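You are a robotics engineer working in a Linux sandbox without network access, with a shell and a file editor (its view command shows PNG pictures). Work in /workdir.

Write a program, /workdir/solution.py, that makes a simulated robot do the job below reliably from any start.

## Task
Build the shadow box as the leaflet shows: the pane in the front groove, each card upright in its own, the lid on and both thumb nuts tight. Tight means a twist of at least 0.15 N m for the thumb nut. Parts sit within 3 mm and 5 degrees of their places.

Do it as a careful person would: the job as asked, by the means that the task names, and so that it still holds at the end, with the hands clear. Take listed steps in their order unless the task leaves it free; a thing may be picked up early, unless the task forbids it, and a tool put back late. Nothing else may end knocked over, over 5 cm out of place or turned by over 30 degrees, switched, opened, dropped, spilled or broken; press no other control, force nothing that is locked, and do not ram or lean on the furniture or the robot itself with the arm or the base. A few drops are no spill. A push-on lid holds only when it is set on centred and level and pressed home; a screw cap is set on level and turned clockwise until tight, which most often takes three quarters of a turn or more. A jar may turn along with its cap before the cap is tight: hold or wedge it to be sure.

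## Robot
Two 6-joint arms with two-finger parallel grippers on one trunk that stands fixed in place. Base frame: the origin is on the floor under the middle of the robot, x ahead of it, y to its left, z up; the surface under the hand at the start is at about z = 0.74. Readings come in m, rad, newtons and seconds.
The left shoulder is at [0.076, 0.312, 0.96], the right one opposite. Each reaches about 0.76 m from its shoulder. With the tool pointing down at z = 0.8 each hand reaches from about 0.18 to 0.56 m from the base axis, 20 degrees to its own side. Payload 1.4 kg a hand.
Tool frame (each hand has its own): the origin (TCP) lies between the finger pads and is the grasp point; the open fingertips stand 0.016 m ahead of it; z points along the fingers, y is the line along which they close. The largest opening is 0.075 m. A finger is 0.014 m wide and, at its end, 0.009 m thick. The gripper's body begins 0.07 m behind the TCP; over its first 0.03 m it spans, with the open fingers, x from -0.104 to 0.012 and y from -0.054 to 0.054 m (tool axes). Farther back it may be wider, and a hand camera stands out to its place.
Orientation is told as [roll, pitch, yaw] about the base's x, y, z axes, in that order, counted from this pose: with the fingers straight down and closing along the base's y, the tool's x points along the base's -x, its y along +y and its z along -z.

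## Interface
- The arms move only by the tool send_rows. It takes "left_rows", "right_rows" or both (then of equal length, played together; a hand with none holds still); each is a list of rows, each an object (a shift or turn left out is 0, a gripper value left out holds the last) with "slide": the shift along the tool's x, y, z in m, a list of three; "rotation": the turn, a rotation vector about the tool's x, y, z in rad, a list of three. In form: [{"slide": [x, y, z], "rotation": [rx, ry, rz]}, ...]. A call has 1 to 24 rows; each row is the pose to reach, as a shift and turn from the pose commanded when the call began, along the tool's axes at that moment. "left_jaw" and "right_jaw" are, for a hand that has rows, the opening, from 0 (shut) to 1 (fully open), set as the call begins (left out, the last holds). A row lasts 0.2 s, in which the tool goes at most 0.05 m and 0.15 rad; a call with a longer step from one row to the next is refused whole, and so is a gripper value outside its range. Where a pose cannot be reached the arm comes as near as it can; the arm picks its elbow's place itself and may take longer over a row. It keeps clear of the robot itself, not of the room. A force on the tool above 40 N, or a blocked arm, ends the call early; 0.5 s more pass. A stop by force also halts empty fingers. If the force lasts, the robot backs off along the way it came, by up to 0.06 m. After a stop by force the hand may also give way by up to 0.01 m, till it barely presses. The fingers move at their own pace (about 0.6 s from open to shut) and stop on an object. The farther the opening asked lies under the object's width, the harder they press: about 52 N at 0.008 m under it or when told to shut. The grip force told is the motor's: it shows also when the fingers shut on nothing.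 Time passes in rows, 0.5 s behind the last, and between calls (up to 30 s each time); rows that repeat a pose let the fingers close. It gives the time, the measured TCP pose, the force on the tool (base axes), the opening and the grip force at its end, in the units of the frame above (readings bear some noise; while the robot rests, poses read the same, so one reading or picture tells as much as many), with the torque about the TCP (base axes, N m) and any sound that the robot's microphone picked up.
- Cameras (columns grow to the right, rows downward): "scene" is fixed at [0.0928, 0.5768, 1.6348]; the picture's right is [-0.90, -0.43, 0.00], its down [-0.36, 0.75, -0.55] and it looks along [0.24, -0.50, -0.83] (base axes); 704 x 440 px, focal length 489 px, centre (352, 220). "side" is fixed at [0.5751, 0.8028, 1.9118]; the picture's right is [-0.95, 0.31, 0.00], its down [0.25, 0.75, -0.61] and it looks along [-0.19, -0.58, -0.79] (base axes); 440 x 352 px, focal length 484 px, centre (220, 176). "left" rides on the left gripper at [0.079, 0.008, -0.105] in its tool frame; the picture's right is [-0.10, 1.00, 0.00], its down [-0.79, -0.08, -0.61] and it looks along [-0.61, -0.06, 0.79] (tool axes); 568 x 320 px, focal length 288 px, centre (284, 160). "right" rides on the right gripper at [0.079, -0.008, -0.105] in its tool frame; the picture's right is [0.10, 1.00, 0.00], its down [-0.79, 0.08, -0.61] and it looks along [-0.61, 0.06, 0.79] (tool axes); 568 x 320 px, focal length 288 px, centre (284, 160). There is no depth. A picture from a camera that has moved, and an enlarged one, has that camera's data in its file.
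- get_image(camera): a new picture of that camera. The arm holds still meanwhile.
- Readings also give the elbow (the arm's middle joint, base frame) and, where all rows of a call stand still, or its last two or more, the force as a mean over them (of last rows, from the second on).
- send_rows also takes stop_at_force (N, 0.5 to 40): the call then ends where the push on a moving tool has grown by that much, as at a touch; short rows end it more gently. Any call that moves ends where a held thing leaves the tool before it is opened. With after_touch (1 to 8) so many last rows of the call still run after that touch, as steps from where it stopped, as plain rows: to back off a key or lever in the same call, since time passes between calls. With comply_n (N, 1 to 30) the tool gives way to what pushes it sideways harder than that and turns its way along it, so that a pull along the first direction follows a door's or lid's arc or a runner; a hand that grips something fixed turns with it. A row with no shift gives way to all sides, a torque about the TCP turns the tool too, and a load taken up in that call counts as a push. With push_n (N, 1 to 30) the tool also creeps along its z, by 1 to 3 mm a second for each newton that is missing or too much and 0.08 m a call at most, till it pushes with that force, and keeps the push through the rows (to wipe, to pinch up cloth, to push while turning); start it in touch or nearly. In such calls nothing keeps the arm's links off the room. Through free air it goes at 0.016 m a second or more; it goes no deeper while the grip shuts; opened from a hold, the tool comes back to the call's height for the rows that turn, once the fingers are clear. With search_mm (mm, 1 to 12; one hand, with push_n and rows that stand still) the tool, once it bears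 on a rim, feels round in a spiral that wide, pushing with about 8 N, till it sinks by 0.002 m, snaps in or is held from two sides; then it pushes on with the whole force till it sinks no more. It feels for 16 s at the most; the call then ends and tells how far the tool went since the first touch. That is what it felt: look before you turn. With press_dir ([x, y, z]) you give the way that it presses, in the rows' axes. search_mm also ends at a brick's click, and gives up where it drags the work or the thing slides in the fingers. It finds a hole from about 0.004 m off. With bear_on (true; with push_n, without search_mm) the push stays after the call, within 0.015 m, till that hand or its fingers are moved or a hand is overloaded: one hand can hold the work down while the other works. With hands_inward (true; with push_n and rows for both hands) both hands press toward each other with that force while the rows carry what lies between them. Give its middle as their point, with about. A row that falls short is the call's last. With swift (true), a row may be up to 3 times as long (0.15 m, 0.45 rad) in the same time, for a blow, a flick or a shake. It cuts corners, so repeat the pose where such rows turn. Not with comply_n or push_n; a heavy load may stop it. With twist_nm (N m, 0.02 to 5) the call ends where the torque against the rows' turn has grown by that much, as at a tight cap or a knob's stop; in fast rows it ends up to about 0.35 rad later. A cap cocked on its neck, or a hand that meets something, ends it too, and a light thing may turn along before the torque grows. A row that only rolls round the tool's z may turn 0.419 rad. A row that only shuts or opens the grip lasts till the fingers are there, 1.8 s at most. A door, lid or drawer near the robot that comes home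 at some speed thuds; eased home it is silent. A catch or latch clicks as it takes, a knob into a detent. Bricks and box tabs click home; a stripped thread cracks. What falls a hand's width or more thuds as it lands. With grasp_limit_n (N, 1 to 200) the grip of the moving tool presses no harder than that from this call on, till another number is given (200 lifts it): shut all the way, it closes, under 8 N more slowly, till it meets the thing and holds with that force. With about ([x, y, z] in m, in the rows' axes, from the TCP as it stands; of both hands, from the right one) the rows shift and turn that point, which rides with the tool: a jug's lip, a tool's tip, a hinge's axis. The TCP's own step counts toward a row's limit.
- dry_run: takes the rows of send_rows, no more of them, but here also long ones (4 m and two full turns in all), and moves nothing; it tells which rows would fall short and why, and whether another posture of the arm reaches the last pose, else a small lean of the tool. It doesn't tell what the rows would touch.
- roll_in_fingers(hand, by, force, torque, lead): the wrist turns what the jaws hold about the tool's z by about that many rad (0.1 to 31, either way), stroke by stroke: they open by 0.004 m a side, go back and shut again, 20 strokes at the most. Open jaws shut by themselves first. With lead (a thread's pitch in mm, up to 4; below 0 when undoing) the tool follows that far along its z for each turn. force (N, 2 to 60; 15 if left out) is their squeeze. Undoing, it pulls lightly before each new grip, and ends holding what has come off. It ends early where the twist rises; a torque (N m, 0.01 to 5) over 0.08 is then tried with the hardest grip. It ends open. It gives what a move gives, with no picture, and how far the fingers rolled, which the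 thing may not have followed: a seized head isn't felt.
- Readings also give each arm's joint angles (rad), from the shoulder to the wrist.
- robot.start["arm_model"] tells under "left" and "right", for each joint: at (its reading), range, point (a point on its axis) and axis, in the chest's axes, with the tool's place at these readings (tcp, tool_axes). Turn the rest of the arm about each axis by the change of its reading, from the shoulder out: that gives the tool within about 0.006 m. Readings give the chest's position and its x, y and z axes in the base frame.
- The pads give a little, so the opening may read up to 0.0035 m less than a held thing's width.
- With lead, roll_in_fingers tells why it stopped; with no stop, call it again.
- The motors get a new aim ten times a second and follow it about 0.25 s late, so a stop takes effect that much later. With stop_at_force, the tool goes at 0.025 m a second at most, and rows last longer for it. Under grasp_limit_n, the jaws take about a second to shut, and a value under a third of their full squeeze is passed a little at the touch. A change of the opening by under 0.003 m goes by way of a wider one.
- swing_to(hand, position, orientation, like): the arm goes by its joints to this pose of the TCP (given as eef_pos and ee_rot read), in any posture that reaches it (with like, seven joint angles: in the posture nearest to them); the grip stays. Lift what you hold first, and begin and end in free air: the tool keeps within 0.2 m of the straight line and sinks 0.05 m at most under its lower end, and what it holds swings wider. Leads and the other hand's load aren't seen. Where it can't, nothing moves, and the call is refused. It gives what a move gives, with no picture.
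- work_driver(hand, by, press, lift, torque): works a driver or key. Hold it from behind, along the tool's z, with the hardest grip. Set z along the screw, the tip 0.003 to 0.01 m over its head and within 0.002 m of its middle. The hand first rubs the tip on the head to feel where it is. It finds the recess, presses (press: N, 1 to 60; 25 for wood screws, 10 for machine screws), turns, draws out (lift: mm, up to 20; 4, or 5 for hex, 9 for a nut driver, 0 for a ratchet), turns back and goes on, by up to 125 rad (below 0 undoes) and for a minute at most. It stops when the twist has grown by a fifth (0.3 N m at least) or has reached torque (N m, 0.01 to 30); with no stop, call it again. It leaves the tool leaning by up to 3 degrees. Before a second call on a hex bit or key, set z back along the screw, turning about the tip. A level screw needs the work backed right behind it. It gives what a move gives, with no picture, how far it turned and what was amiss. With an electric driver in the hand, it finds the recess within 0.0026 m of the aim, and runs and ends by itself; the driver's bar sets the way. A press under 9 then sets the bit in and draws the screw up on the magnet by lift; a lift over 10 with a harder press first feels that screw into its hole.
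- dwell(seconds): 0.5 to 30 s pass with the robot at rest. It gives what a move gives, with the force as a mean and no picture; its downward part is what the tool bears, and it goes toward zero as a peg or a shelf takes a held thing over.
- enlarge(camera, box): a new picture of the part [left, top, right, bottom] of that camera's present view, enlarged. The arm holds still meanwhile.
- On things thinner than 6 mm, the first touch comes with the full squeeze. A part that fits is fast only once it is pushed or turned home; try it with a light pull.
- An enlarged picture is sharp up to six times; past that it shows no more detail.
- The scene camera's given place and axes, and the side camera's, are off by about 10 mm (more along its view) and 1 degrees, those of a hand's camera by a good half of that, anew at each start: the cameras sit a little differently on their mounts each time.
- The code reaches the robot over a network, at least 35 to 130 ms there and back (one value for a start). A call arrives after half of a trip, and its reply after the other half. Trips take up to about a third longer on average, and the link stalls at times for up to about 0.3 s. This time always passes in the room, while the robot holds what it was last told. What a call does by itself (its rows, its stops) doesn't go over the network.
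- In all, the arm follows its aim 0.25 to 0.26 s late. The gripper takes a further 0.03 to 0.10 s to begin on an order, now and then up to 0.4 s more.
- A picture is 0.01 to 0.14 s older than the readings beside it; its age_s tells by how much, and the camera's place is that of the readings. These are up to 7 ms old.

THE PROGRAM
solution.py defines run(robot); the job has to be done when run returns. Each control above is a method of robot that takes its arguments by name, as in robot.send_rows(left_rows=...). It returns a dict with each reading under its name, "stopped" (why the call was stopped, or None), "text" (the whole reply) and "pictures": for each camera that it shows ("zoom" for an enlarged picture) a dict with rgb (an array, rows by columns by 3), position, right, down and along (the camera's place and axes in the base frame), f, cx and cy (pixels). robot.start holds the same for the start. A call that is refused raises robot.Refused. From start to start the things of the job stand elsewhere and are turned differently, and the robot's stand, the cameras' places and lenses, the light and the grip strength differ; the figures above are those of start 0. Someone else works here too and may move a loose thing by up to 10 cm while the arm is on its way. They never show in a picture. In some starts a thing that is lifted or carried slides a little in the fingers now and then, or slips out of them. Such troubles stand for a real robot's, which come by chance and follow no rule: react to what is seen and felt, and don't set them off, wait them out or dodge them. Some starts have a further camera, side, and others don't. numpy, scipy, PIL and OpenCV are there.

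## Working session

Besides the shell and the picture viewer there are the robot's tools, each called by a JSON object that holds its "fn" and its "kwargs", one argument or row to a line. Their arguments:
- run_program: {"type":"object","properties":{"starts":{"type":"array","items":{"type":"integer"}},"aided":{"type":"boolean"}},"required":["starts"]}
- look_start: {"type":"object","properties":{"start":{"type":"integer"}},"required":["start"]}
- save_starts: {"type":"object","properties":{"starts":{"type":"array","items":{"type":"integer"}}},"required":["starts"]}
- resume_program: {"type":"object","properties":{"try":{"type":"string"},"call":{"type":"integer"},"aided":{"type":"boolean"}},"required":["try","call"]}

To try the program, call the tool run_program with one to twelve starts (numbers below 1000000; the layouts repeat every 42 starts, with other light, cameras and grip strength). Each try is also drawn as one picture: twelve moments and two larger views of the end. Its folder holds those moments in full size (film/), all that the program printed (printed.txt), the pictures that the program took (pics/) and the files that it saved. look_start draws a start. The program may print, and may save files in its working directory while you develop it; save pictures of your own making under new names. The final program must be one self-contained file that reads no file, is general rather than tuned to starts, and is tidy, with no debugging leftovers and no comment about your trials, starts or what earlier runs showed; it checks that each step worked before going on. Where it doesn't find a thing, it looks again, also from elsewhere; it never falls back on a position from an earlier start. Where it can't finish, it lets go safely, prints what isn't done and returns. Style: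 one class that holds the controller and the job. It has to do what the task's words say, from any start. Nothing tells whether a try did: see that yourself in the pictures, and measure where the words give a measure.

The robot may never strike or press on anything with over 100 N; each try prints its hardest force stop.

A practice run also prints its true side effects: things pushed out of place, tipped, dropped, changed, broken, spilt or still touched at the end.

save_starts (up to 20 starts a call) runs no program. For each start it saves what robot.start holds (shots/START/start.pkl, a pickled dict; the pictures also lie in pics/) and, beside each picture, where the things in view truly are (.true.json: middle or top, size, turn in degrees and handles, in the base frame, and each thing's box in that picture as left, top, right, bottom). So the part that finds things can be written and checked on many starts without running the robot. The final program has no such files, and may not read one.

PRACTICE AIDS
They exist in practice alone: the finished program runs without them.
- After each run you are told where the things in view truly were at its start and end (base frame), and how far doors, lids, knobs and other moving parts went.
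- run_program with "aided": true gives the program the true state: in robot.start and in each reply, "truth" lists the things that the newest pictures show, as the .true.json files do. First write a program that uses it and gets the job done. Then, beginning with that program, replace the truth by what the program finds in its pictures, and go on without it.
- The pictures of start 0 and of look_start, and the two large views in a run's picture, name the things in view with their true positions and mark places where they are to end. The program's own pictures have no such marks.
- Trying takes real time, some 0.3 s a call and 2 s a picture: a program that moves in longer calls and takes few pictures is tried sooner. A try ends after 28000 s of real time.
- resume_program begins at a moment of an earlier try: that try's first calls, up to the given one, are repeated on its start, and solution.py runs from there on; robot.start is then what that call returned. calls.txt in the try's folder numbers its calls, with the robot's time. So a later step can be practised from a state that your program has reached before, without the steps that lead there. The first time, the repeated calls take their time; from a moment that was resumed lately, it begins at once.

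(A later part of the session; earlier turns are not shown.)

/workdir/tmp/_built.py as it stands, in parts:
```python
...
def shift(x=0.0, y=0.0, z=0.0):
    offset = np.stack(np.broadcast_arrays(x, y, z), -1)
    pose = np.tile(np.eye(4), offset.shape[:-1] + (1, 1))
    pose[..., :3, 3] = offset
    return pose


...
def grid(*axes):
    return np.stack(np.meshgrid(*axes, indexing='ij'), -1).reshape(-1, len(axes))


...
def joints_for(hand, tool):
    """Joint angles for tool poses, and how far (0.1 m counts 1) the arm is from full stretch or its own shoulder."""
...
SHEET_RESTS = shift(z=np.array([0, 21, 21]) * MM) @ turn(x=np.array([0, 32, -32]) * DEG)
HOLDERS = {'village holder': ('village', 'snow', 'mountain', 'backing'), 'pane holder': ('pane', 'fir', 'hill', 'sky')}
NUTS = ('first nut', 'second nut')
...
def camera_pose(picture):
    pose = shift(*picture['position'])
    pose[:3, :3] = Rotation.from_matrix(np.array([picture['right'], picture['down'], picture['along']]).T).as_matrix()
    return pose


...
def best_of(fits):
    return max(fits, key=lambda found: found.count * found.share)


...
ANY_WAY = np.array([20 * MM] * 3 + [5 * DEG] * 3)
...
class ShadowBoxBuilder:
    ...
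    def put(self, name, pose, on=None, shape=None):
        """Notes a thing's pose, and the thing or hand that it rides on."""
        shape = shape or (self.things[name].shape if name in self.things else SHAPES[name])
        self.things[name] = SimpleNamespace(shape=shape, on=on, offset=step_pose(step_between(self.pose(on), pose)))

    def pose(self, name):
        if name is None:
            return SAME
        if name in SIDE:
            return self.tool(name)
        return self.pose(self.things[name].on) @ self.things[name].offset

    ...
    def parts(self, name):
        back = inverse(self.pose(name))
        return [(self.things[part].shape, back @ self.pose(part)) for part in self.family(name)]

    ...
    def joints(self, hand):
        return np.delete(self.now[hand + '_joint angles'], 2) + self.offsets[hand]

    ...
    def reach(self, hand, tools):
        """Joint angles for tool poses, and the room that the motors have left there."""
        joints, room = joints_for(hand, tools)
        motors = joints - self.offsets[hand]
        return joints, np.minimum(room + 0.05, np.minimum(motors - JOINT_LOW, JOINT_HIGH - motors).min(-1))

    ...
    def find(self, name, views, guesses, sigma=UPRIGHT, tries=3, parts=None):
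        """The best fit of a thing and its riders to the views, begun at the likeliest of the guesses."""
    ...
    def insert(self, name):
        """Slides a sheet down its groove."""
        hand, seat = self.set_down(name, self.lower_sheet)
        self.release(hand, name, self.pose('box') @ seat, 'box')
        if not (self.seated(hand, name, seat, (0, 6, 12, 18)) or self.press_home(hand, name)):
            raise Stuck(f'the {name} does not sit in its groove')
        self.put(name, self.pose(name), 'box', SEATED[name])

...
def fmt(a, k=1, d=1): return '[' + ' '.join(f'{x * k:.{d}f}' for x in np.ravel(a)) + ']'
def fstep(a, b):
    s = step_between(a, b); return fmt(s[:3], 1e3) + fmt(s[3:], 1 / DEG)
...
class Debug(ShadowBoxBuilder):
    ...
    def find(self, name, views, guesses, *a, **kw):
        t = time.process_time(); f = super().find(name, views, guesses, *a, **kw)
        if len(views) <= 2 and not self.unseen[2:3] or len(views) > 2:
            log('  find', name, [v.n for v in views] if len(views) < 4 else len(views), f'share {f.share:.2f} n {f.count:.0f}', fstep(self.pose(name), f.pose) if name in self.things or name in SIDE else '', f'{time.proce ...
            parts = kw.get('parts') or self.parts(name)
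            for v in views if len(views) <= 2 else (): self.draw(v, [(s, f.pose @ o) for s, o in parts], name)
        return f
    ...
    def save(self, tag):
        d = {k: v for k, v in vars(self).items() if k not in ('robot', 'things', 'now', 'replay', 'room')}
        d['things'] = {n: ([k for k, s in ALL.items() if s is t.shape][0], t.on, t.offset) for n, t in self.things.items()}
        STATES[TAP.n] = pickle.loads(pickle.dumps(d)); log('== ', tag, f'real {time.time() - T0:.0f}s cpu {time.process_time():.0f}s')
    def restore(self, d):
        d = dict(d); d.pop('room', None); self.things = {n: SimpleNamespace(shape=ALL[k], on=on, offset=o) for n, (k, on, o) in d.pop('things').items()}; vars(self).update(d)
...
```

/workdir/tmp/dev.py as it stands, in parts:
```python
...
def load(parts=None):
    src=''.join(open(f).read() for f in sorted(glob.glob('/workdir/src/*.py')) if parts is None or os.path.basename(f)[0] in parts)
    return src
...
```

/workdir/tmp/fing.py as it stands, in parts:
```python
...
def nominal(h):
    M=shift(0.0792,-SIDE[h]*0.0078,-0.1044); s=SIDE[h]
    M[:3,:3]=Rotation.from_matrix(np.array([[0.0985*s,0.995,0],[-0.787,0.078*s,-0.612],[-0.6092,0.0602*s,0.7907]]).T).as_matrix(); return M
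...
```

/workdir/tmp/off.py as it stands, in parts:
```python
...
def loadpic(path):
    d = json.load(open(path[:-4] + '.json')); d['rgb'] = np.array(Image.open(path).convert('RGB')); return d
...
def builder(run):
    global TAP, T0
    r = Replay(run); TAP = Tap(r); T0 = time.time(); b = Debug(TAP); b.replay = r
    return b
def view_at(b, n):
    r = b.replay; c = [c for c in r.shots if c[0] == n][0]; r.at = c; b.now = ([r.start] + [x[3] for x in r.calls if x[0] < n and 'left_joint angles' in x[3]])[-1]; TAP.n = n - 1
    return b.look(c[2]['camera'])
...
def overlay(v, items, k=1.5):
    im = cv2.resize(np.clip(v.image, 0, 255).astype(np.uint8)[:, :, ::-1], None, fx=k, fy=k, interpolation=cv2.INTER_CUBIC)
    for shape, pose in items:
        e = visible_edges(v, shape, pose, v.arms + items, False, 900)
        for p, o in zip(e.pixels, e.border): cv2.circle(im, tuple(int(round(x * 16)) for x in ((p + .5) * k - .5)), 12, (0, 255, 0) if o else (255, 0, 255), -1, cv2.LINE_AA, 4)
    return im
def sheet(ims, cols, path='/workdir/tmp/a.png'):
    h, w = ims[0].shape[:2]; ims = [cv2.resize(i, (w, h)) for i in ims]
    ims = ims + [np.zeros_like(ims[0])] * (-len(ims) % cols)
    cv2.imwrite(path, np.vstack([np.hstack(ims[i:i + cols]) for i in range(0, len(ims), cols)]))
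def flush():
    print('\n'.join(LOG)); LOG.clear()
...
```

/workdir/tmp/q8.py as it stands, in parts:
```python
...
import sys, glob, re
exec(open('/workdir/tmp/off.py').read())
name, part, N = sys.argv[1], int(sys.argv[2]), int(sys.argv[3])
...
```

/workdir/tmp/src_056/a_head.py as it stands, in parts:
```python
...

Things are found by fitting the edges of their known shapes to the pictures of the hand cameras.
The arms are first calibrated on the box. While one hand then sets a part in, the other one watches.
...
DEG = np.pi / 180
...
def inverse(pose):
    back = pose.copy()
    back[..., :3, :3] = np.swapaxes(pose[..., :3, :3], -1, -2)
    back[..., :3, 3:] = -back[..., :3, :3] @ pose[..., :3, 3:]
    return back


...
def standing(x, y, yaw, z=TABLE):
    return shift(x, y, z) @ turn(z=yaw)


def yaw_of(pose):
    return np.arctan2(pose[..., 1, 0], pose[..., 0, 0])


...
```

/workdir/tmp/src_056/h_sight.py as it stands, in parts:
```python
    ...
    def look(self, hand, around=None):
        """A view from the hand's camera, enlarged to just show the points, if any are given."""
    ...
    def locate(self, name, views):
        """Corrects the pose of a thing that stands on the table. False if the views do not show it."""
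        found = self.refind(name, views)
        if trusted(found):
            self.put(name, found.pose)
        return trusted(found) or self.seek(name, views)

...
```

View /workdir/tmp/a.png

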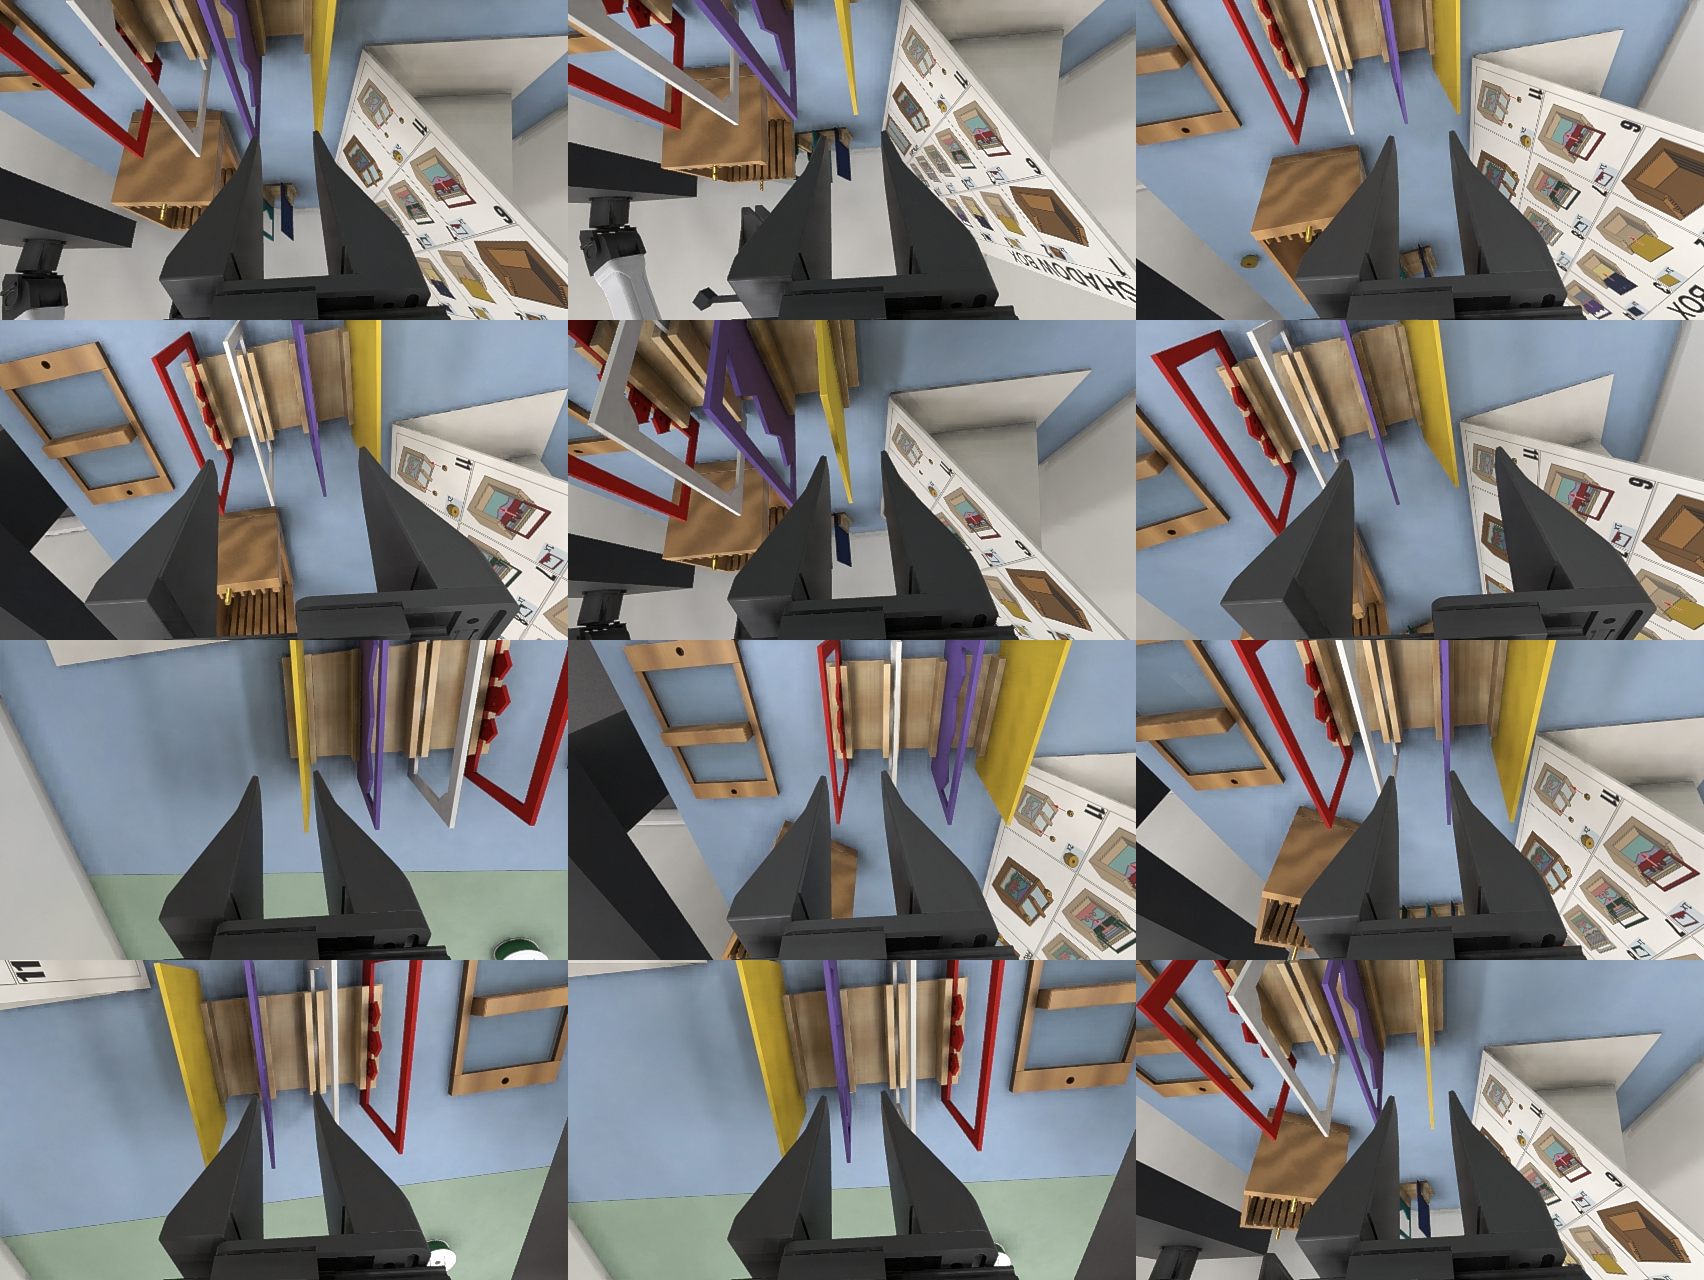

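```bash
cd /workdir && grep -E "survey|holder \[|SHOVE|GRASP backing" runs/057_start36/log.txt | head -12 | cut -c1-170; sed -n 260,280p src/h_sight.py; sed -n 71,74p src/a_head.py; cat > tmp/q10.py <<'E'
exec(open('/workdir/tmp/off.py').read())
import re
b = builder('/workdir/runs/057_start36'); n = min(b.replay.states); nominal = dict(b.mount); b.restore(b.replay.states[n])
b.now = dict([c[3] for c in b.replay.calls if c[0] <= n and 'left_joint angles' in c[3]][-1])
b.put('box', standing(0.36, -0.115, 60 * DEG))
def view(k, opening):
    p = loadpic(f'/workdir/runs/056_start36/pics/{k:03d}_left.png')
    tool = camera_pose(p) @ inverse(nominal['left']); m = joints_for('left', tool)[0]
    b.now['left_joint angles'] = np.insert(m, 2, 0); b.now['left_grip_width'] = opening
    b.replay.get_image = lambda **kw: {'pictures': {'x': p}, 'text': ''}; TAP.n = k - 1
    return b.look('left')
name = 'village holder'; true = b.pose(name); print(true[:3, 3], yaw_of(true) / DEG)
os.chdir('/workdir/tmp'); ims = []
for k, o in ((75, .028), (78, .028), (87, .028), (91, .075), (93, .028), (97, .075), (133, .028), (140, .028), (148, .028), (157, .028)):
    v = view(k, o); b.put(name, true); print(k, 'tool', b.tool('left')[:3, 3], b.locate(name, [v]), fstep(true, b.pose(name))); flush()
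    ims.append(overlay(v, [(s, true @ o) for s, o in b.parts(name)], 1))
sheet(ims[:9], 3)
E
python tmp/q10.py
```

```text
 45    62s village holder [0.487 0.146 0.737] -86 err [-18.3 13.9 -2.7] 2.5 tilt 0 ['village', 'snow', 'mountain', 'backing']
 45    62s pane holder [0.465 -0.362 0.739] -80 err [-39.5 -494.1 -0.6] 8.9 tilt 0 ['pane', 'fir', 'hill', 'sky']
 45    62s ==  survey real 81s cpu 48s
 45    62s SHOVE box [-25.9 131.4 0.0][0.0 0.0 5.8]
 60   125s GRASP backing left [-33 0 100] tilt -30
 62   129s   find village holder [62] share 0.71 n 806 [0.4 4.0 2.6][-1.6 -0.4 -0.9] 0.3s
 96   173s   find pane holder [96] share 0.69 n 553 [-2.2 -1.4 2.1][-0.1 -0.7 -0.0] 0.3s
127   221s   find village holder [127] share 0.69 n 692 [-0.0 -4.0 -2.5][-0.1 0.1 -0.1] 0.2s
156   261s   find pane holder [156] share 0.63 n 483 [2.3 -0.8 -0.1][-0.0 -0.0 -0.3] 0.2s
186   310s   find village holder [186] share 0.70 n 514 [0.7 -2.6 -2.1][-0.1 0.1 -0.1] 0.2s
217   352s   find pane holder [217] share 0.60 n 347 [-1.5 -1.2 -1.3][0.1 0.5 0.7] 0.2s
247   402s   find village holder [247] share 0.69 n 356 [0.4 0.9 1.4][0.3 0.3 -0.0] 0.1s
        """Looks for a thing that is not seen at its place: closely, then from one overview after another."""
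        views, places = self.look_closely(name), list(OVERVIEWS)
        while not (views and self.seek(name, views)):
            if not places:
                raise Stuck(f'the {name} was not found again')
            place = places.pop(0)
            views += [self.overview(hand, place) for hand in self.free_hands()]

    def survey(self):
        """Calibrates the arms and finds everything."""
        views, missing = self.calibrate(), [*HOLDERS, 'lid', *NUTS]
        fresh = views[:4]
        for place in (*OVERVIEWS[2:], None):
            missing = [name for name in missing if not self.seek(name, views if name in NUTS else fresh)]
            if not missing:
                return self.find_room(views)
            if place:
                views += [self.overview(hand, place) for hand in SIDE]
                fresh += views[-2:]
        raise Stuck('not found: ' + ', '.join(missing))
def close(a, b):
    distance, angle = gap(a, b)
    return distance < 0.022 and angle < 0.2

[0.4868 0.1458 0.7373] -86.47114699714854
75 tool [0.5543 0.157  0.8977] True [5.3 20.9 13.0][0.9 -1.0 -1.0]
 75     0s   find village holder [75] share 0.14 n 127 [-0.7 0.3 -2.8][0.9 -0.8 -0.9] 0.4s
 75     0s   find village holder [75] share 0.72 n 721 [5.3 20.9 13.0][0.9 -1.0 -1.0] 1.0s
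78 tool [0.5809 0.156  0.911 ] True [6.5 28.9 15.1][1.4 -0.9 -1.3]
 78     0s   find village holder [78] share 0.20 n 106 [-9.6 9.6 2.6][-1.5 0.0 -2.9] 0.3s
 78     0s   find village holder [78] share 0.26 n 170 [5.3 28.5 4.8][1.4 0.3 -0.9] 0.9s
 78     0s   find village holder [78] share 0.68 n 513 [6.5 28.9 15.1][1.4 -0.9 -1.3] 1.1s
 78     0s   find village holder [78] share 0.68 n 513 [6.4 29.0 15.2][1.4 -1.0 -1.3] 0.3s
 78     0s   SEEK village holder True
87 tool [0.4875 0.1403 0.9141] False [0.0 0.0 0.0][0.0 0.0 0.0]
 87     0s   find village holder [87] share 0.05 n 50 [-1.2 -2.4 3.8][-0.7 0.4 0.5] 0.5s
 87     0s   find village holder [87] share 0.17 n 171 [-28.7 -40.4 2.9][-1.1 0.5 -1.1] 1.0s
 87     0s   find village holder [87] share 0.17 n 178 [-22.4 -40.2 2.7][-2.5 0.5 -1.8] 1.3s
 87     0s   find village holder [87] share 0.20 n 212 [-22.1 -41.7 0.0][-3.2 0.7 -1.1] 0.3s
 87     0s   SEEK village holder False
91 tool [0.4905 0.1635 0.931 ] True [1.4 0.2 2.1][-1.8 -0.1 -0.7]
 91     0s   find village holder [91] share 0.61 n 942 [1.4 0.2 2.1][-1.8 -0.1 -0.7] 0.4s
93 tool [0.6023 0.1769 0.9063] False [0.0 0.0 0.0][0.0 0.0 0.0]
 93     0s   find village holder [93] share 0.11 n 107 [4.0 5.3 2.6][-1.4 0.3 -4.3] 0.4s
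 93     0s   find village holder [93] share 0.12 n 156 [31.7 38.9 0.1][0.1 -0.1 -3.4] 1.0s
 93     0s   find village holder [93] share 0.12 n 170 [26.8 20.0 11.3][-0.8 -0.1 -9.3] 1.5s
 93     0s   find village holder [93] share 0.14 n 192 [25.9 20.3 13.9][-1.4 1.6 -8.5] 0.5s
 93     0s   SEEK village holder False
97 tool [0.5083 0.1581 0.8817] False [0.0 0.0 0.0][0.0 0.0 0.0]
 97     0s   find village holder [97] share 0.05 n 69 [-0.7 0.0 2.3][-0.3 0.5 -0.9] 0.5s
 97     0s   find village holder [97] share 0.18 n 264 [-19.8 -28.1 -0.3][-1.4 0.6 -2.6] 1.1s
 97     0s   find village holder [97] share 0.16 n 196 [-37.1 -26.7 1.7][-0.9 -0.2 -2.9] 1.2s
 97     0s   find village holder [97] share 0.18 n 230 [-35.6 -27.4 -0.6][-1.4 -0.0 -2.5] 0.3s
 97     0s   SEEK village holder False
133 tool [0.5769 0.1683 0.8969] True [2.6 11.6 4.7][-0.7 0.1 -2.0]
133     0s   find village holder [133] share 0.14 n 155 [1.8 2.7 3.0][-0.6 0.1 -2.1] 0.3s
133     0s   find village holder [133] share 0.60 n 731 [2.6 11.6 4.7][-0.7 0.1 -2.0] 0.9s
140 tool [0.4473 0.1564 0.9266] True [2.0 4.2 1.5][-2.0 0.3 -3.2]
140     0s   find village holder [140] share 0.56 n 782 [2.0 4.2 1.5][-2.0 0.3 -3.2] 0.4s
148 tool [0.5107 0.1501 0.8949] True [4.0 12.4 6.8][-1.4 -0.6 -3.2]
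148     0s   find village holder [148] share 0.10 n 110 [-5.3 1.8 1.4][-0.2 0.0 -1.4] 0.4s
148     0s   find village holder [148] share 0.66 n 770 [4.0 12.4 6.8][-1.4 -0.6 -3.2] 0.9s
157 tool [0.5079 0.1494 0.8981] True [3.5 6.4 2.5][-0.8 0.2 -3.0]
157     0s   find village holder [157] share 0.62 n 910 [3.5 6.4 2.5][-0.8 0.2 -3.0] 0.4s
```

View /workdir/tmp/a.png

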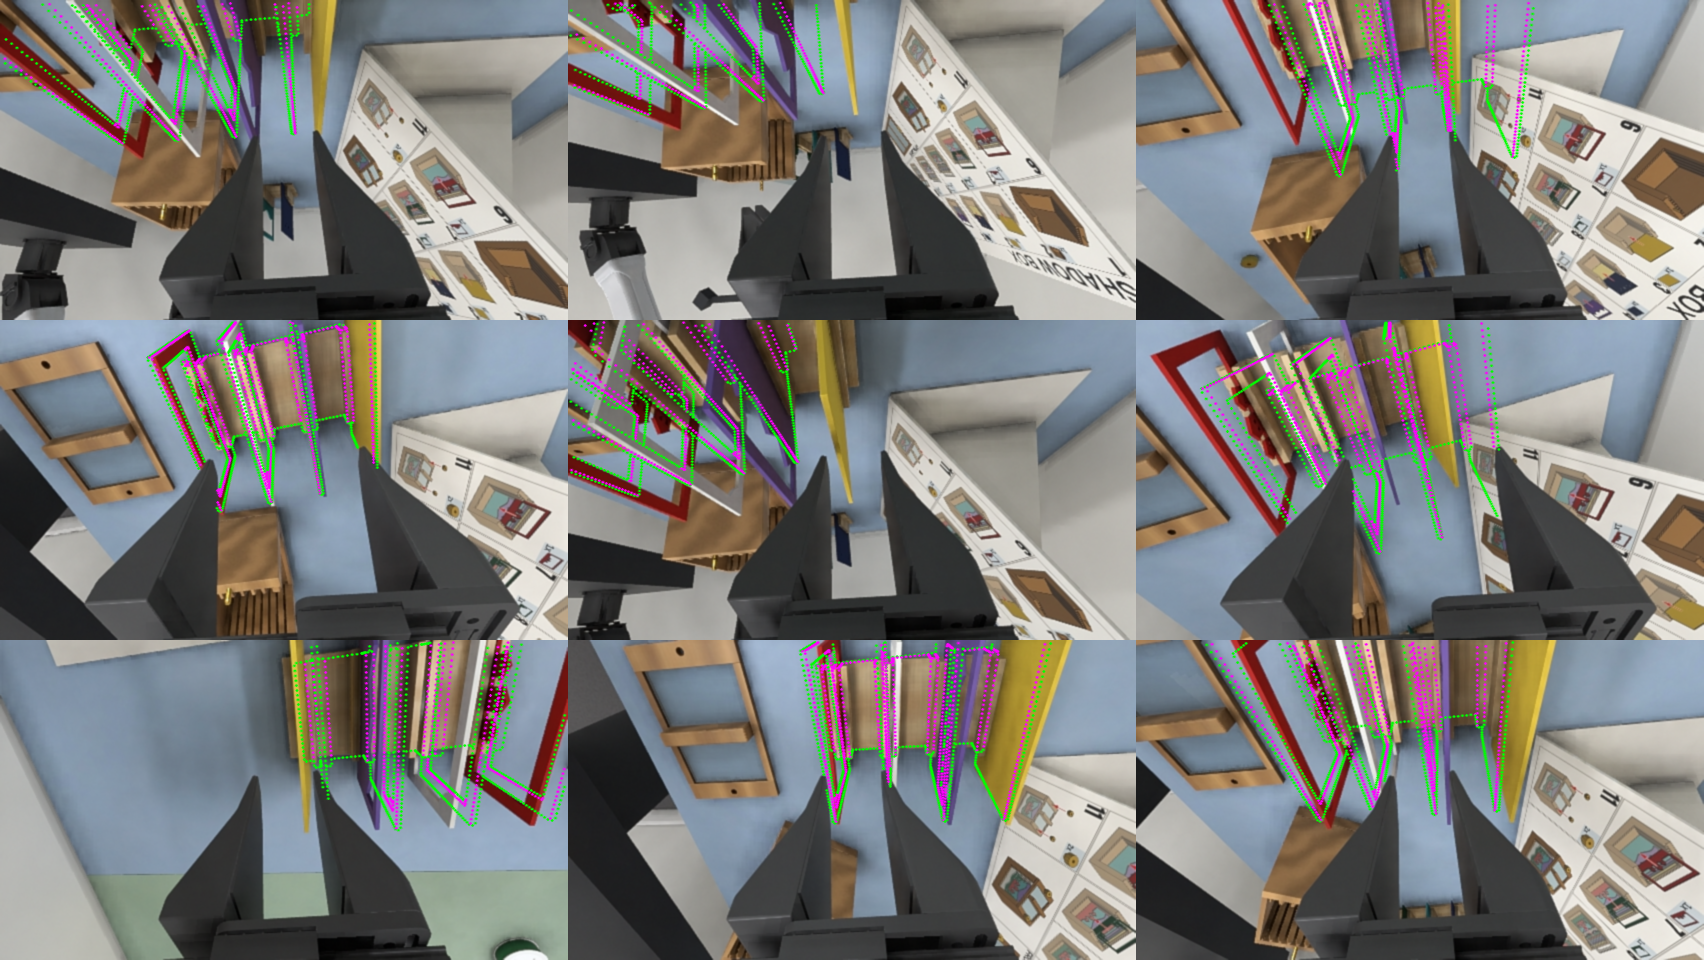

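```bash
cd /workdir && cat runs/056_start36/pics/087_left.json; echo; ls runs/056_start36/film; cat >> tmp/q10.py <<'E'
ims = []
for k, o in ((75, .028), (78, .028), (87, .028), (91, .075), (93, .028), (97, .075), (100, .075), (133, .028), (177, .028)):
    v = view(k, o); b.put(name, true); print(k, b.joints('left'), b.reach('left', b.tool('left'))[1].round(2), json.load(open(f'/workdir/runs/056_start36/pics/{k:03d}_left.json')).get('age_s'))
    ims.append(overlay(v, [(s, b.pose(n) @ o) for n in ('lid', 'box', 'leaflet') for s, o in b.parts(n)], 1))
print(b.offsets['left'] / DEG)
ims = ims[:6] + [cv2.imread(f) for f in sorted(glob.glob('/workdir/runs/056_start36/film/*'))[3:6]]
sheet(ims, 3)
E
python tmp/q10.py | tail -n 10
```

```text
{"position": [0.4998, 0.2073, 1.0184], "right": [0.989, -0.0898, 0.1172], "down": [-0.1456, -0.7256, 0.6725], "along": [0.0246, -0.6822, -0.7308], "f": 287.9, "cx": 284.0, "cy": 160.0, "age_s": 0.035}
00_0s.png
01_33s.png
02_61s.png
03_130s.png
04_210s.png
05_328s.png
06_412s.png
07_576s.png
08_789s.png
09_1031s.png
10_1147s.png
11_1294s.png
75 [ 0.1949  1.0076  0.6605  1.3383  1.0599 -1.2782] 0.16 0.039
78 [ 0.1203  1.0785  0.5349  1.3317  0.8311 -1.3447] 0.11 0.027
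87 [ 0.4419  0.8259  0.9207  1.3577  1.5666 -1.0971] 0.25 0.035
91 [ 0.4079  0.8018  0.9026  1.4203  1.5961 -1.2184] 0.19 0.034
93 [ 0.1424  1.147   0.3743  1.3627  1.0535 -1.353 ] 0.06 0.022
97 [ 0.4318  0.8201  1.0821  1.1646  1.6773 -1.2164] 0.45 0.035
100 [ 0.4592 -0.1727  2.1768  1.1184  1.5472  0.4572] 0.49 0.045
133 [0.1014 1.0439 0.6508 1.3426 1.3525 1.6914] 0.16 0.04
177 [ 0.1988  0.9568  0.7135  1.3875  1.2385 -1.3002] 0.19 0.031
[-0.9118  0.5406  1.0417  4.3563  1.8783  0.6863]
```

View /workdir/tmp/a.png

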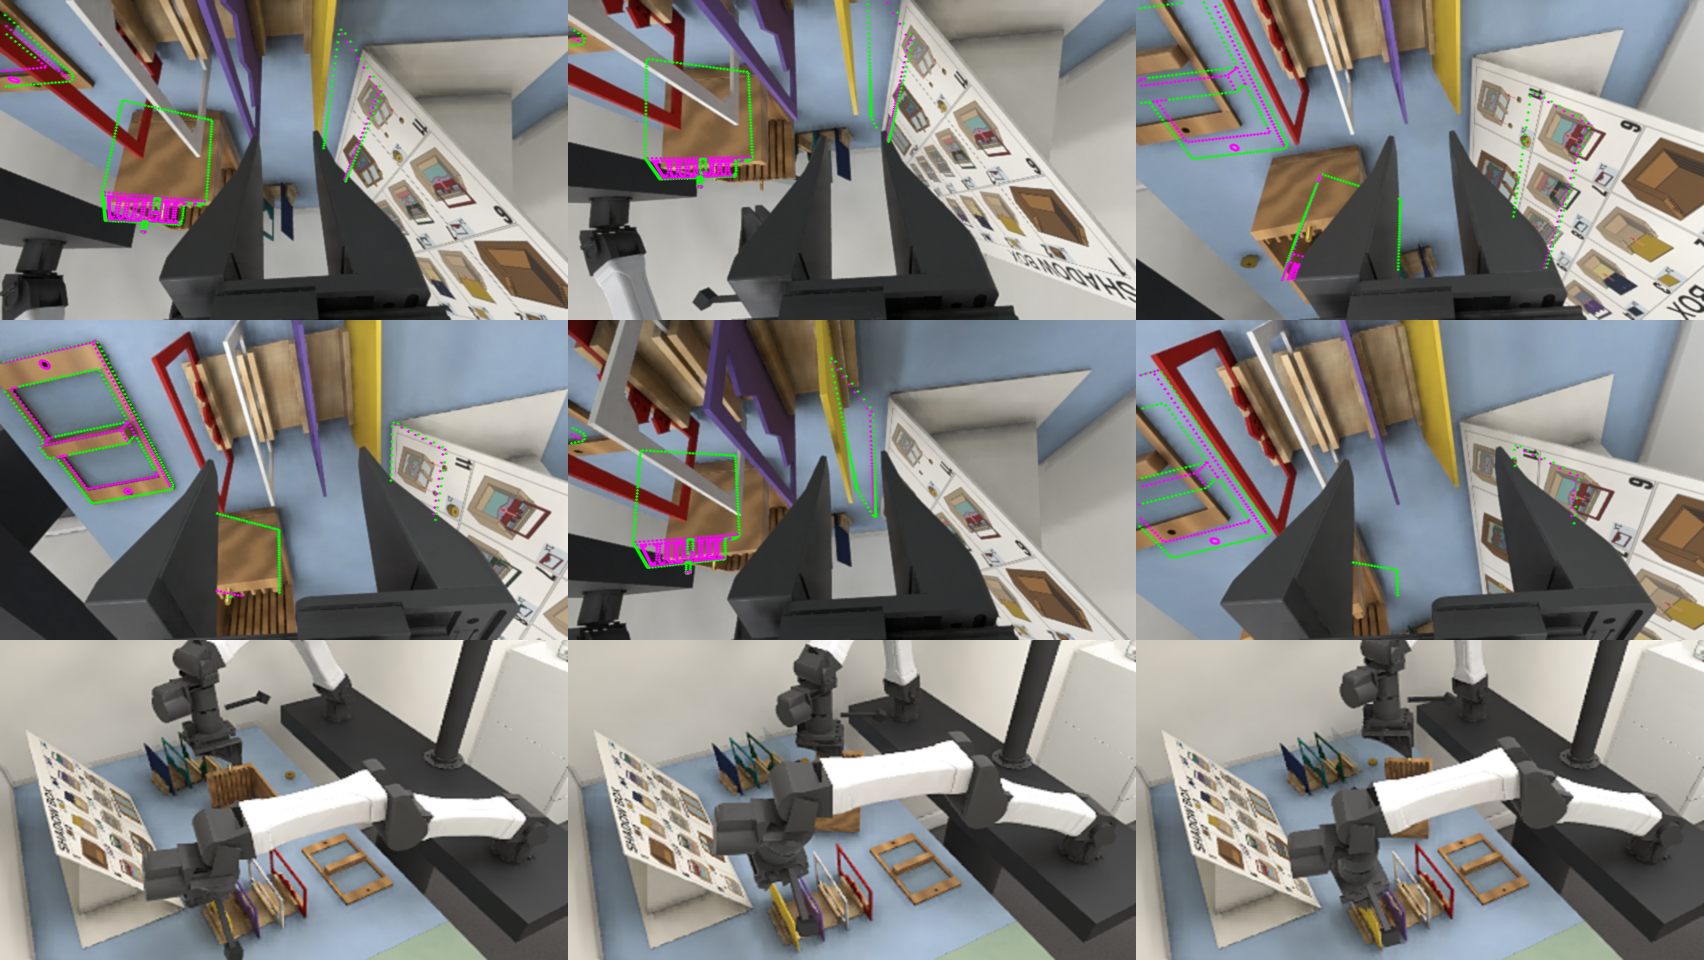

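```bash
cd /workdir && cat tmp/lag.py; cat src/b_arm.py | head -75; grep -h -B1 "passed its limit" runs/0[2-5]*_start*/log.txt | grep -c "passed its limit"; grep -l "passed its limit" runs/0[2-5]*_start*/log.txt | tr '\n' ' '
```

```text
import pickle, sys, numpy as np
st, calls = pickle.load(open(f'/workdir/runs/{sys.argv[1]}/dump.pkl','rb'))[:2]
np.set_printoptions(precision=3, suppress=True, linewidth=200)
for n in map(int, sys.argv[2:]):
    c = [c for c in calls if c[0] == n][0]
    print(n, c[2], [k for k in c[3] if not k.startswith(('left', 'right'))]); print('\n'.join(l for l in c[3]['text'].split('\n') if not l.startswith(('left_', 'chest', 'truth'))))
for n, s in sorted(st.items()):
    if n > int(sys.argv[2]) - 150: print(n, s['sag']['right'])
# ---------------------------------------------------------------- the arms

SIDE = {'left': -1, 'right': 1}
OTHER = {'left': 'right', 'right': 'left'}
JOINT_LOW = np.array([-2.583, -1.536, 0.035, -1.536, 0.035, -2.059])
JOINT_HIGH = np.array([3.019, 2.059, 3.054, 1.536, 3.107, 2.059])
UPPER_ARM, FOREARM, WRIST_LINK = 0.264, np.hypot(0.06, 0.245), 0.074
FOREARM_BEND = np.arctan2(0.06, 0.245)
WRIST_TO_TCP = shift(0.044, 0, 0.1663)
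CAMERA_POINT = np.array([0.083, 0, -0.127, 1])


def shoulder(hand):
    return shift(0.06, -0.3 * SIDE[hand], 0.96)


def within_range(motors):
    """Motor angles inside their ranges. An elbow that is nearly straight is bent such that the tool stays put."""
    too_straight = np.maximum(FOREARM_BEND + 0.12 - np.asarray(motors)[..., 2:3], 0)
    return np.clip(motors + too_straight * [0, -0.49, 1, -0.51, 0, 0], JOINT_LOW + 0.004, JOINT_HIGH - 0.004)


def link_poses(hand, joints):
    """Poses of the forearm (at the elbow), the wrist link and the tool."""
    q, side = np.moveaxis(np.asarray(joints), -1, 0), SIDE[hand]
    elbow = shoulder(hand) @ turn(z=side * q[0]) @ shift(0.02) @ turn(y=q[1]) @ shift(z=UPPER_ARM) @ turn(y=q[2])
    wrist = elbow @ shift(-0.06, 0, 0.245) @ turn(y=q[3])
    tool = wrist @ shift(z=WRIST_LINK) @ turn(x=side * (q[4] - np.pi / 2)) @ turn(z=side * q[5]) @ WRIST_TO_TCP
    return elbow, wrist, tool


def joints_for(hand, tool):
    """Joint angles for tool poses, and how far (0.1 m counts 1) the arm is from full stretch or its own shoulder."""
    side, rows = SIDE[hand], np.moveaxis(tool[..., :3, :], -2, 0)
    x, y, z = (row @ inverse(WRIST_TO_TCP)[:, 3] - at for row, at in zip(rows, shoulder(hand)[:3, 3]))
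    bearing = np.arctan2(y, x)
    cos, sin = np.cos(bearing)[..., None], np.sin(bearing)[..., None]
    outward, across = cos * rows[0] + sin * rows[1], cos * rows[1] - sin * rows[0]
    pitch = np.arctan2(outward[..., 2], rows[2][..., 2]) % (2 * np.pi)
    swing = np.arcsin(np.clip(-across[..., 2], -1, 1))
    roll = np.arctan2(across[..., 0], across[..., 1])
    out, up = np.hypot(x, y) - 0.02 - WRIST_LINK * np.sin(pitch), z - WRIST_LINK * np.cos(pitch)
    span = np.hypot(out, up)
    bend = np.arccos(np.clip((span ** 2 - UPPER_ARM ** 2 - FOREARM ** 2) / (2 * UPPER_ARM * FOREARM), -1, 1))
    lift = np.arctan2(out, up) - np.arctan2(FOREARM * np.sin(bend), UPPER_ARM + FOREARM * np.cos(bend))
    bend = bend + FOREARM_BEND
    joints = np.stack([side * bearing, lift, bend, pitch - lift - bend, np.pi / 2 + side * swing, side * roll], -1)
    camera = np.linalg.norm((tool @ CAMERA_POINT)[..., :3] - shoulder(hand)[:3, 3] - [0, 0, 0.012], axis=-1) - 0.094
    wrist = np.hypot(np.hypot(x, y), z / 2) - 0.136
    return joints, 10 * np.min([UPPER_ARM + FOREARM - span, camera, wrist], axis=0)


36
runs/024_start97/log.txt runs/028_start213/log.txt runs/028_start222/log.txt runs/028_start226/log.txt runs/028_start229/log.txt runs/034_start266/log.txt runs/036_start266/log.txt runs/045_start383/log.txt runs/046_start383/log.txt runs/047_start383/log.txt runs/050_start423/log.txt runs/054_start473/log.txt 
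```

```bash
cd /workdir && cat > tmp/q11.py <<'E'
import glob, pickle, re, numpy as np
np.set_printoptions(precision=2, suppress=True, linewidth=200)
allq, ev = [], []
for f in sorted(glob.glob('runs/0[2-5]*_start*/dump.pkl')):
    try: calls = pickle.load(open(f, 'rb'))[1]
    except Exception: continue
    log = open(f.replace('dump.pkl', 'log.txt')).read()
    trav = {int(m.group(1)): m.group(2) for m in re.finditer(r'^ *(\d+) +\d+s +(?:travel|TRAVEL FAILED) ([lr])', log, re.M)}
    corr = {int(m.group(1)): np.array(m.group(2).split(), float) for m in re.finditer(r'find \w+ holder \[(\d+)\] share 0\.[5-9]\d n \d+ \[([^\]]*)\]', log)}
    for n, name, kw, r in calls:
        if name != 'send_rows': continue
        hand = 'left' if 'left_rows' in kw else 'right'
        q = np.delete(r[hand + '_joint angles'], 2); F = np.linalg.norm(r[hand + '_ft_force']); T = np.linalg.norm(r[hand + '_wrist_torque'])
        stop = 'passed its limit' in (r['stopped'] or '') or 'block' in (r['stopped'] or '')
        if n in trav: allq.append([*q, F, T])
        c = corr.get(n + 1)
        if stop or n in trav and (T > 0.8 or F > 20) or n in trav and c is not None and np.linalg.norm(c) > 16:
            print(f[5:-9], n, hand[0], q, f'F {F:.0f} T {T:.2f}', 'STOP' if stop else '', 'trav' if n in trav else '', '' if c is None else c, 'w', round(r[hand + '_grip_width'] * 1e3))
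np.save('tmp/allq.npy', allq); print(len(allq))
E
python tmp/q11.py | cut -c1-150 | head -90
```

```text
023_start49 73 l [ 0.06  0.93  0.74  1.2   1.27 -0.96] F 5 T 0.06  trav [ 8.7 16.3  9.2] w 34
023_start49 75 l [ 0.01  0.83  0.92  1.04  1.1  -1.  ] F 4 T 0.05  trav [ -8.9 -13.   -7.8] w 34
023_start54 315 r [ 0.93 -0.52  2.08  1.25  1.87  1.27] F 3 T 0.04 STOP   w 50
024_start96 313 r [ 0.3  -0.76  1.46  1.42  1.65  0.52] F 1 T 0.04 STOP   w 75
024_start96 314 r [ 0.3  -0.75  1.45  1.42  1.66  0.52] F 5 T 0.06 STOP   w 75
024_start96 316 r [ 0.34 -0.63  1.23  1.52  1.73  0.55] F 12 T 0.06 STOP   w 75
024_start97 353 r [0.55 0.03 1.6  1.37 1.59 1.55] F 7 T 0.29 STOP   w 75
024_start97 355 r [0.53 0.09 1.6  1.4  1.6  1.53] F 28 T 1.17  trav  w 75
028_start213 319 r [0.06 0.43 2.01 0.68 1.7  0.05] F 6 T 0.43 STOP   w 44
028_start213 322 r [0.15 0.73 1.59 1.07 1.33 0.88] F 30 T 3.30  trav  w 44
028_start213 324 r [0.15 0.71 1.59 1.06 1.36 0.89] F 18 T 1.98 STOP   w 45
028_start222 302 r [ 0.37  0.13  2.43  0.63  1.57 -0.62] F 10 T 0.82 STOP   w 42
028_start226 148 r [ 0.12  0.14  2.46  0.72  1.8  -0.5 ] F 22 T 2.21  trav  w 44
028_start226 150 r [ 0.14  0.18  2.51  0.61  1.82 -0.49] F 2 T 0.05 STOP   w 44
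028_start229 79 l [ 0.13  1.13  0.44  1.3   0.81 -1.4 ] F 5 T 0.02 STOP   w 7
028_start229 144 r [0.17 0.62 1.71 1.   1.48 0.51] F 16 T 1.37  trav  w 44
028_start229 146 r [0.17 0.62 1.72 0.96 1.48 0.55] F 19 T 1.69 STOP   w 44
034_start266 513 r [-0.05  0.16  2.43  0.82  1.57 -0.02] F 7 T 1.15  trav  w 44
034_start266 686 r [ 0.98  0.53  1.48  1.18  1.57 -1.11] F 3 T 0.04 STOP   w 0
036_start266 1 r [0.28 0.56 1.87 0.98 1.51 0.26] F 4 T 0.44 STOP trav  w 0
036_start266 3 r [0.26 0.57 1.88 0.98 1.44 0.23] F 15 T 1.54 STOP   w 0
036_start266 8 r [0.26 0.56 1.89 1.   1.46 0.25] F 15 T 1.51 STOP   w 0
036_start266 15 r [0.25 0.57 1.88 0.99 1.5  0.26] F 15 T 1.44 STOP   w 0
036_start266 21 r [0.25 0.57 1.88 1.01 1.49 0.26] F 14 T 1.43 STOP   w 0
036_start266 28 r [0.25 0.56 1.88 1.   1.47 0.26] F 17 T 1.85 STOP   w 0
041_start341 104 r [0.16 1.02 0.69 1.15 2.26 1.18] F 5 T 0.05  trav [-17.2  10.4   5.5] w 28
041_start341 191 r [ 0.74  0.88  0.87  0.79  1.4  -0.35] F 6 T 0.06  trav [18.2 -1.7 -3.2] w 27
041_start341 249 r [ 0.65  1.07  0.62  0.7   1.26 -0.38] F 3 T 0.09  trav [33.6 -0.6 -1.4] w 28
045_start383 109 r [ 0.46  1.12  0.53  0.8   1.15 -0.52] F 6 T 0.06  trav [-11.3  10.5  12.1] w 28
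045_start383 246 r [-0.01  1.    0.61  1.38  1.72  1.1 ] F 6 T 0.06  trav [ 6.5 18.8 12.9] w 28
045_start383 254 r [-0.02  1.18  0.47  1.28  1.73  1.11] F 5 T 0.02 STOP   w 28
045_start383 255 r [-0.02  1.2   0.47  1.27  1.73  1.11] F 5 T 0.05 STOP   w 28
045_start383 256 r [0.05 1.03 0.53 1.37 1.9  1.16] F 5 T 0.25  trav [-13.5 -24.1  -8.7] w 28
045_start383 307 r [ 0.64  1.27  0.44  1.06  1.16 -0.34] F 4 T 0.02 STOP   w 16
046_start383 255 r [-0.02  1.15  0.47  1.25  1.68  1.11] F 32 T 0.04 STOP  [ 6.2 15.1  8.2] w 28
046_start383 259 r [-0.02  1.16  0.46  1.28  1.72  1.1 ] F 28 T 0.05 STOP  [4.  8.7 3.2] w 28
047_start383 8 r [0.39 1.19 0.45 1.26 1.72 1.1 ] F 25 T 0.06 STOP   w 28
047_start383 15 r [-0.02  1.15  0.48  1.24  1.66  1.12] F 38 T 0.02 STOP   w 28
047_start383 16 r [-0.02  1.16  0.47  1.26  1.67  1.12] F 5 T 0.07 STOP   w 28
049_start446 94 r [0.29 1.1  0.53 1.39 2.23 1.31] F 3 T 0.05  trav [ -1.4 -15.2  -5.6] w 28
050_start423 491 r [0.04 0.4  2.   0.69 1.57 0.07] F 23 T 1.99  trav  w 61
050_start423 493 r [0.04 0.39 2.01 0.68 1.56 0.07] F 18 T 0.93 STOP   w 61
050_start423 495 r [ 0.08  0.34  1.99  0.77  1.61 -0.09] F 11 T 0.51 STOP   w 42
050_start423 497 r [ 0.08  0.34  1.99  0.8   1.64 -0.03] F 5 T 0.39 STOP   w 45
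050_start423 500 r [ 0.09  0.33  2.    0.82  1.65 -0.11] F 4 T 0.33 STOP   w 44
050_start423 502 r [ 0.12  0.3   2.    0.82  1.66 -0.34] F 5 T 0.37 STOP   w 44
050_start423 504 r [ 0.12  0.3   2.    0.83  1.63 -0.32] F 4 T 0.29 STOP   w 44
050_start423 506 r [ 0.13  0.3   2.    0.84  1.64 -0.32] F 6 T 0.34 STOP   w 44
050_start423 508 r [ 0.15  0.28  2.02  0.81  1.6  -0.5 ] F 5 T 0.35 STOP   w 44
050_start423 510 r [ 0.14  0.28  2.02  0.82  1.64 -0.52] F 6 T 0.41 STOP   w 44
050_start423 512 r [ 0.14  0.28  2.02  0.83  1.63 -0.49] F 6 T 0.41 STOP   w 44
050_start423 514 r [ 0.17  0.26  2.06  0.78  1.61 -0.71] F 5 T 0.32 STOP   w 44
050_start423 516 r [ 0.17  0.26  2.06  0.76  1.61 -0.71] F 17 T 1.13 STOP   w 44
050_start423 518 r [ 0.16  0.27  2.05  0.78  1.6  -0.62] F 17 T 1.13 STOP   w 44
050_start423 519 r [ 0.13  0.3   2.    0.84  1.59 -0.46] F 20 T 1.12  trav  w 44
051_start423 158 r [0.15 0.77 1.58 1.06 1.34 0.82] F 14 T 1.44  trav  w 44
054_start473 71 l [0.8  0.9  0.91 1.2  1.88 0.74] F 13 T 0.63 STOP   w 5
055_start515 88 l [ 0.01  0.35  2.15  0.64  1.61 -0.37] F 14 T 1.16  trav  w 15
7775
```

```bash
cd /workdir && cat > tmp/q12.py <<'E'
exec(open('/workdir/tmp/q10.py').read().split("os.chdir")[0])
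os.chdir('/workdir/tmp')
prev = None
for k, o in ((75, .028), (78, .028), (87, .028), (91, .075), (93, .028), (97, .075), (133, .028), (140, .028), (148, .028), (157, .028), (174, .028), (177, .028)):
    v = view(k, o); b.put(name, true); q = b.joints('left')
    guesses = np.array([shift(*d) @ true for d in grid(np.arange(-.06, .061, .008), np.arange(-.06, .061, .008), (-.02, 0, .02))])
    f = best_of([ShadowBoxBuilder.find(b, name, [v], g, ANY_WAY, 3) for g in (guesses, [true])])
    f = ShadowBoxBuilder.find(b, name, [v], [f.pose], ANY_WAY)
    tool = true @ inverse(f.pose) @ b.tool('left'); qt = joints_for('left', tool)[0]
    print(k, f'{f.share:.2f}', 'true-read', fmt(tool[:3, 3] - b.tool('left')[:3, 3], 1e3, 0), 'dq', fmt(qt - q, 1 / DEG), 'moved', '' if prev is None else fmt(q - prev, 1 / DEG, 0)); prev = q
E
python tmp/q12.py
```

```text
[0.4868 0.1458 0.7373] -86.47114699714854
75 0.72 true-read [-19 2 -14] dq [0.5 -6.7 15.3 -8.2 1.0 1.5] moved 
78 0.68 true-read [-26 4 -17] dq [0.2 -10.9 23.9 -12.7 1.0 1.8] moved [-4 4 -7 -0 -13 -4]
87 0.68 true-read [19 -10 37] dq [0.5 -5.5 1.6 -6.2 1.3 1.3] moved [18 -14 22 1 42 14]
91 0.61 true-read [-6 1 -2] dq [0.6 -4.0 7.5 -5.0 0.9 1.2] moved [-2 -1 -1 4 2 -7]
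93 0.67 true-read [-40 6 -40] dq [0.3 -13.0 33.1 -15.5 1.0 1.6] moved [-15 20 -30 -3 -31 -8]
97 0.56 true-read [15 -11 32] dq [0.8 -4.5 1.4 -5.1 1.6 2.8] moved [17 -19 41 -11 36 8]
133 0.60 true-read [-14 5 -4] dq [-0.3 -8.6 17.0 -9.5 0.2 1.7] moved [-19 13 -25 10 -19 167]
140 0.60 true-read [-12 -2 -3] dq [1.0 -4.4 8.2 -5.5 0.7 4.5] moved [20 -15 18 9 12 -159]
148 0.66 true-read [-16 2 -7] dq [0.8 -7.7 15.6 -9.5 1.2 4.0] moved [-6 11 -14 -4 -10 -7]
157 0.62 true-read [-9 4 -2] dq [-0.3 -5.1 9.6 -5.9 -0.1 2.7] moved [-11 -6 15 -5 -3 169]
174 0.60 true-read [16 -6 -2] dq [0.4 3.1 -4.4 0.2 -0.2 1.1] moved [-1 -12 20 -12 1 1]
177 0.70 true-read [7 -6 -1] dq [0.9 -0.2 0.7 -2.9 1.0 2.0] moved [3 18 -36 14 -7 -175]
```

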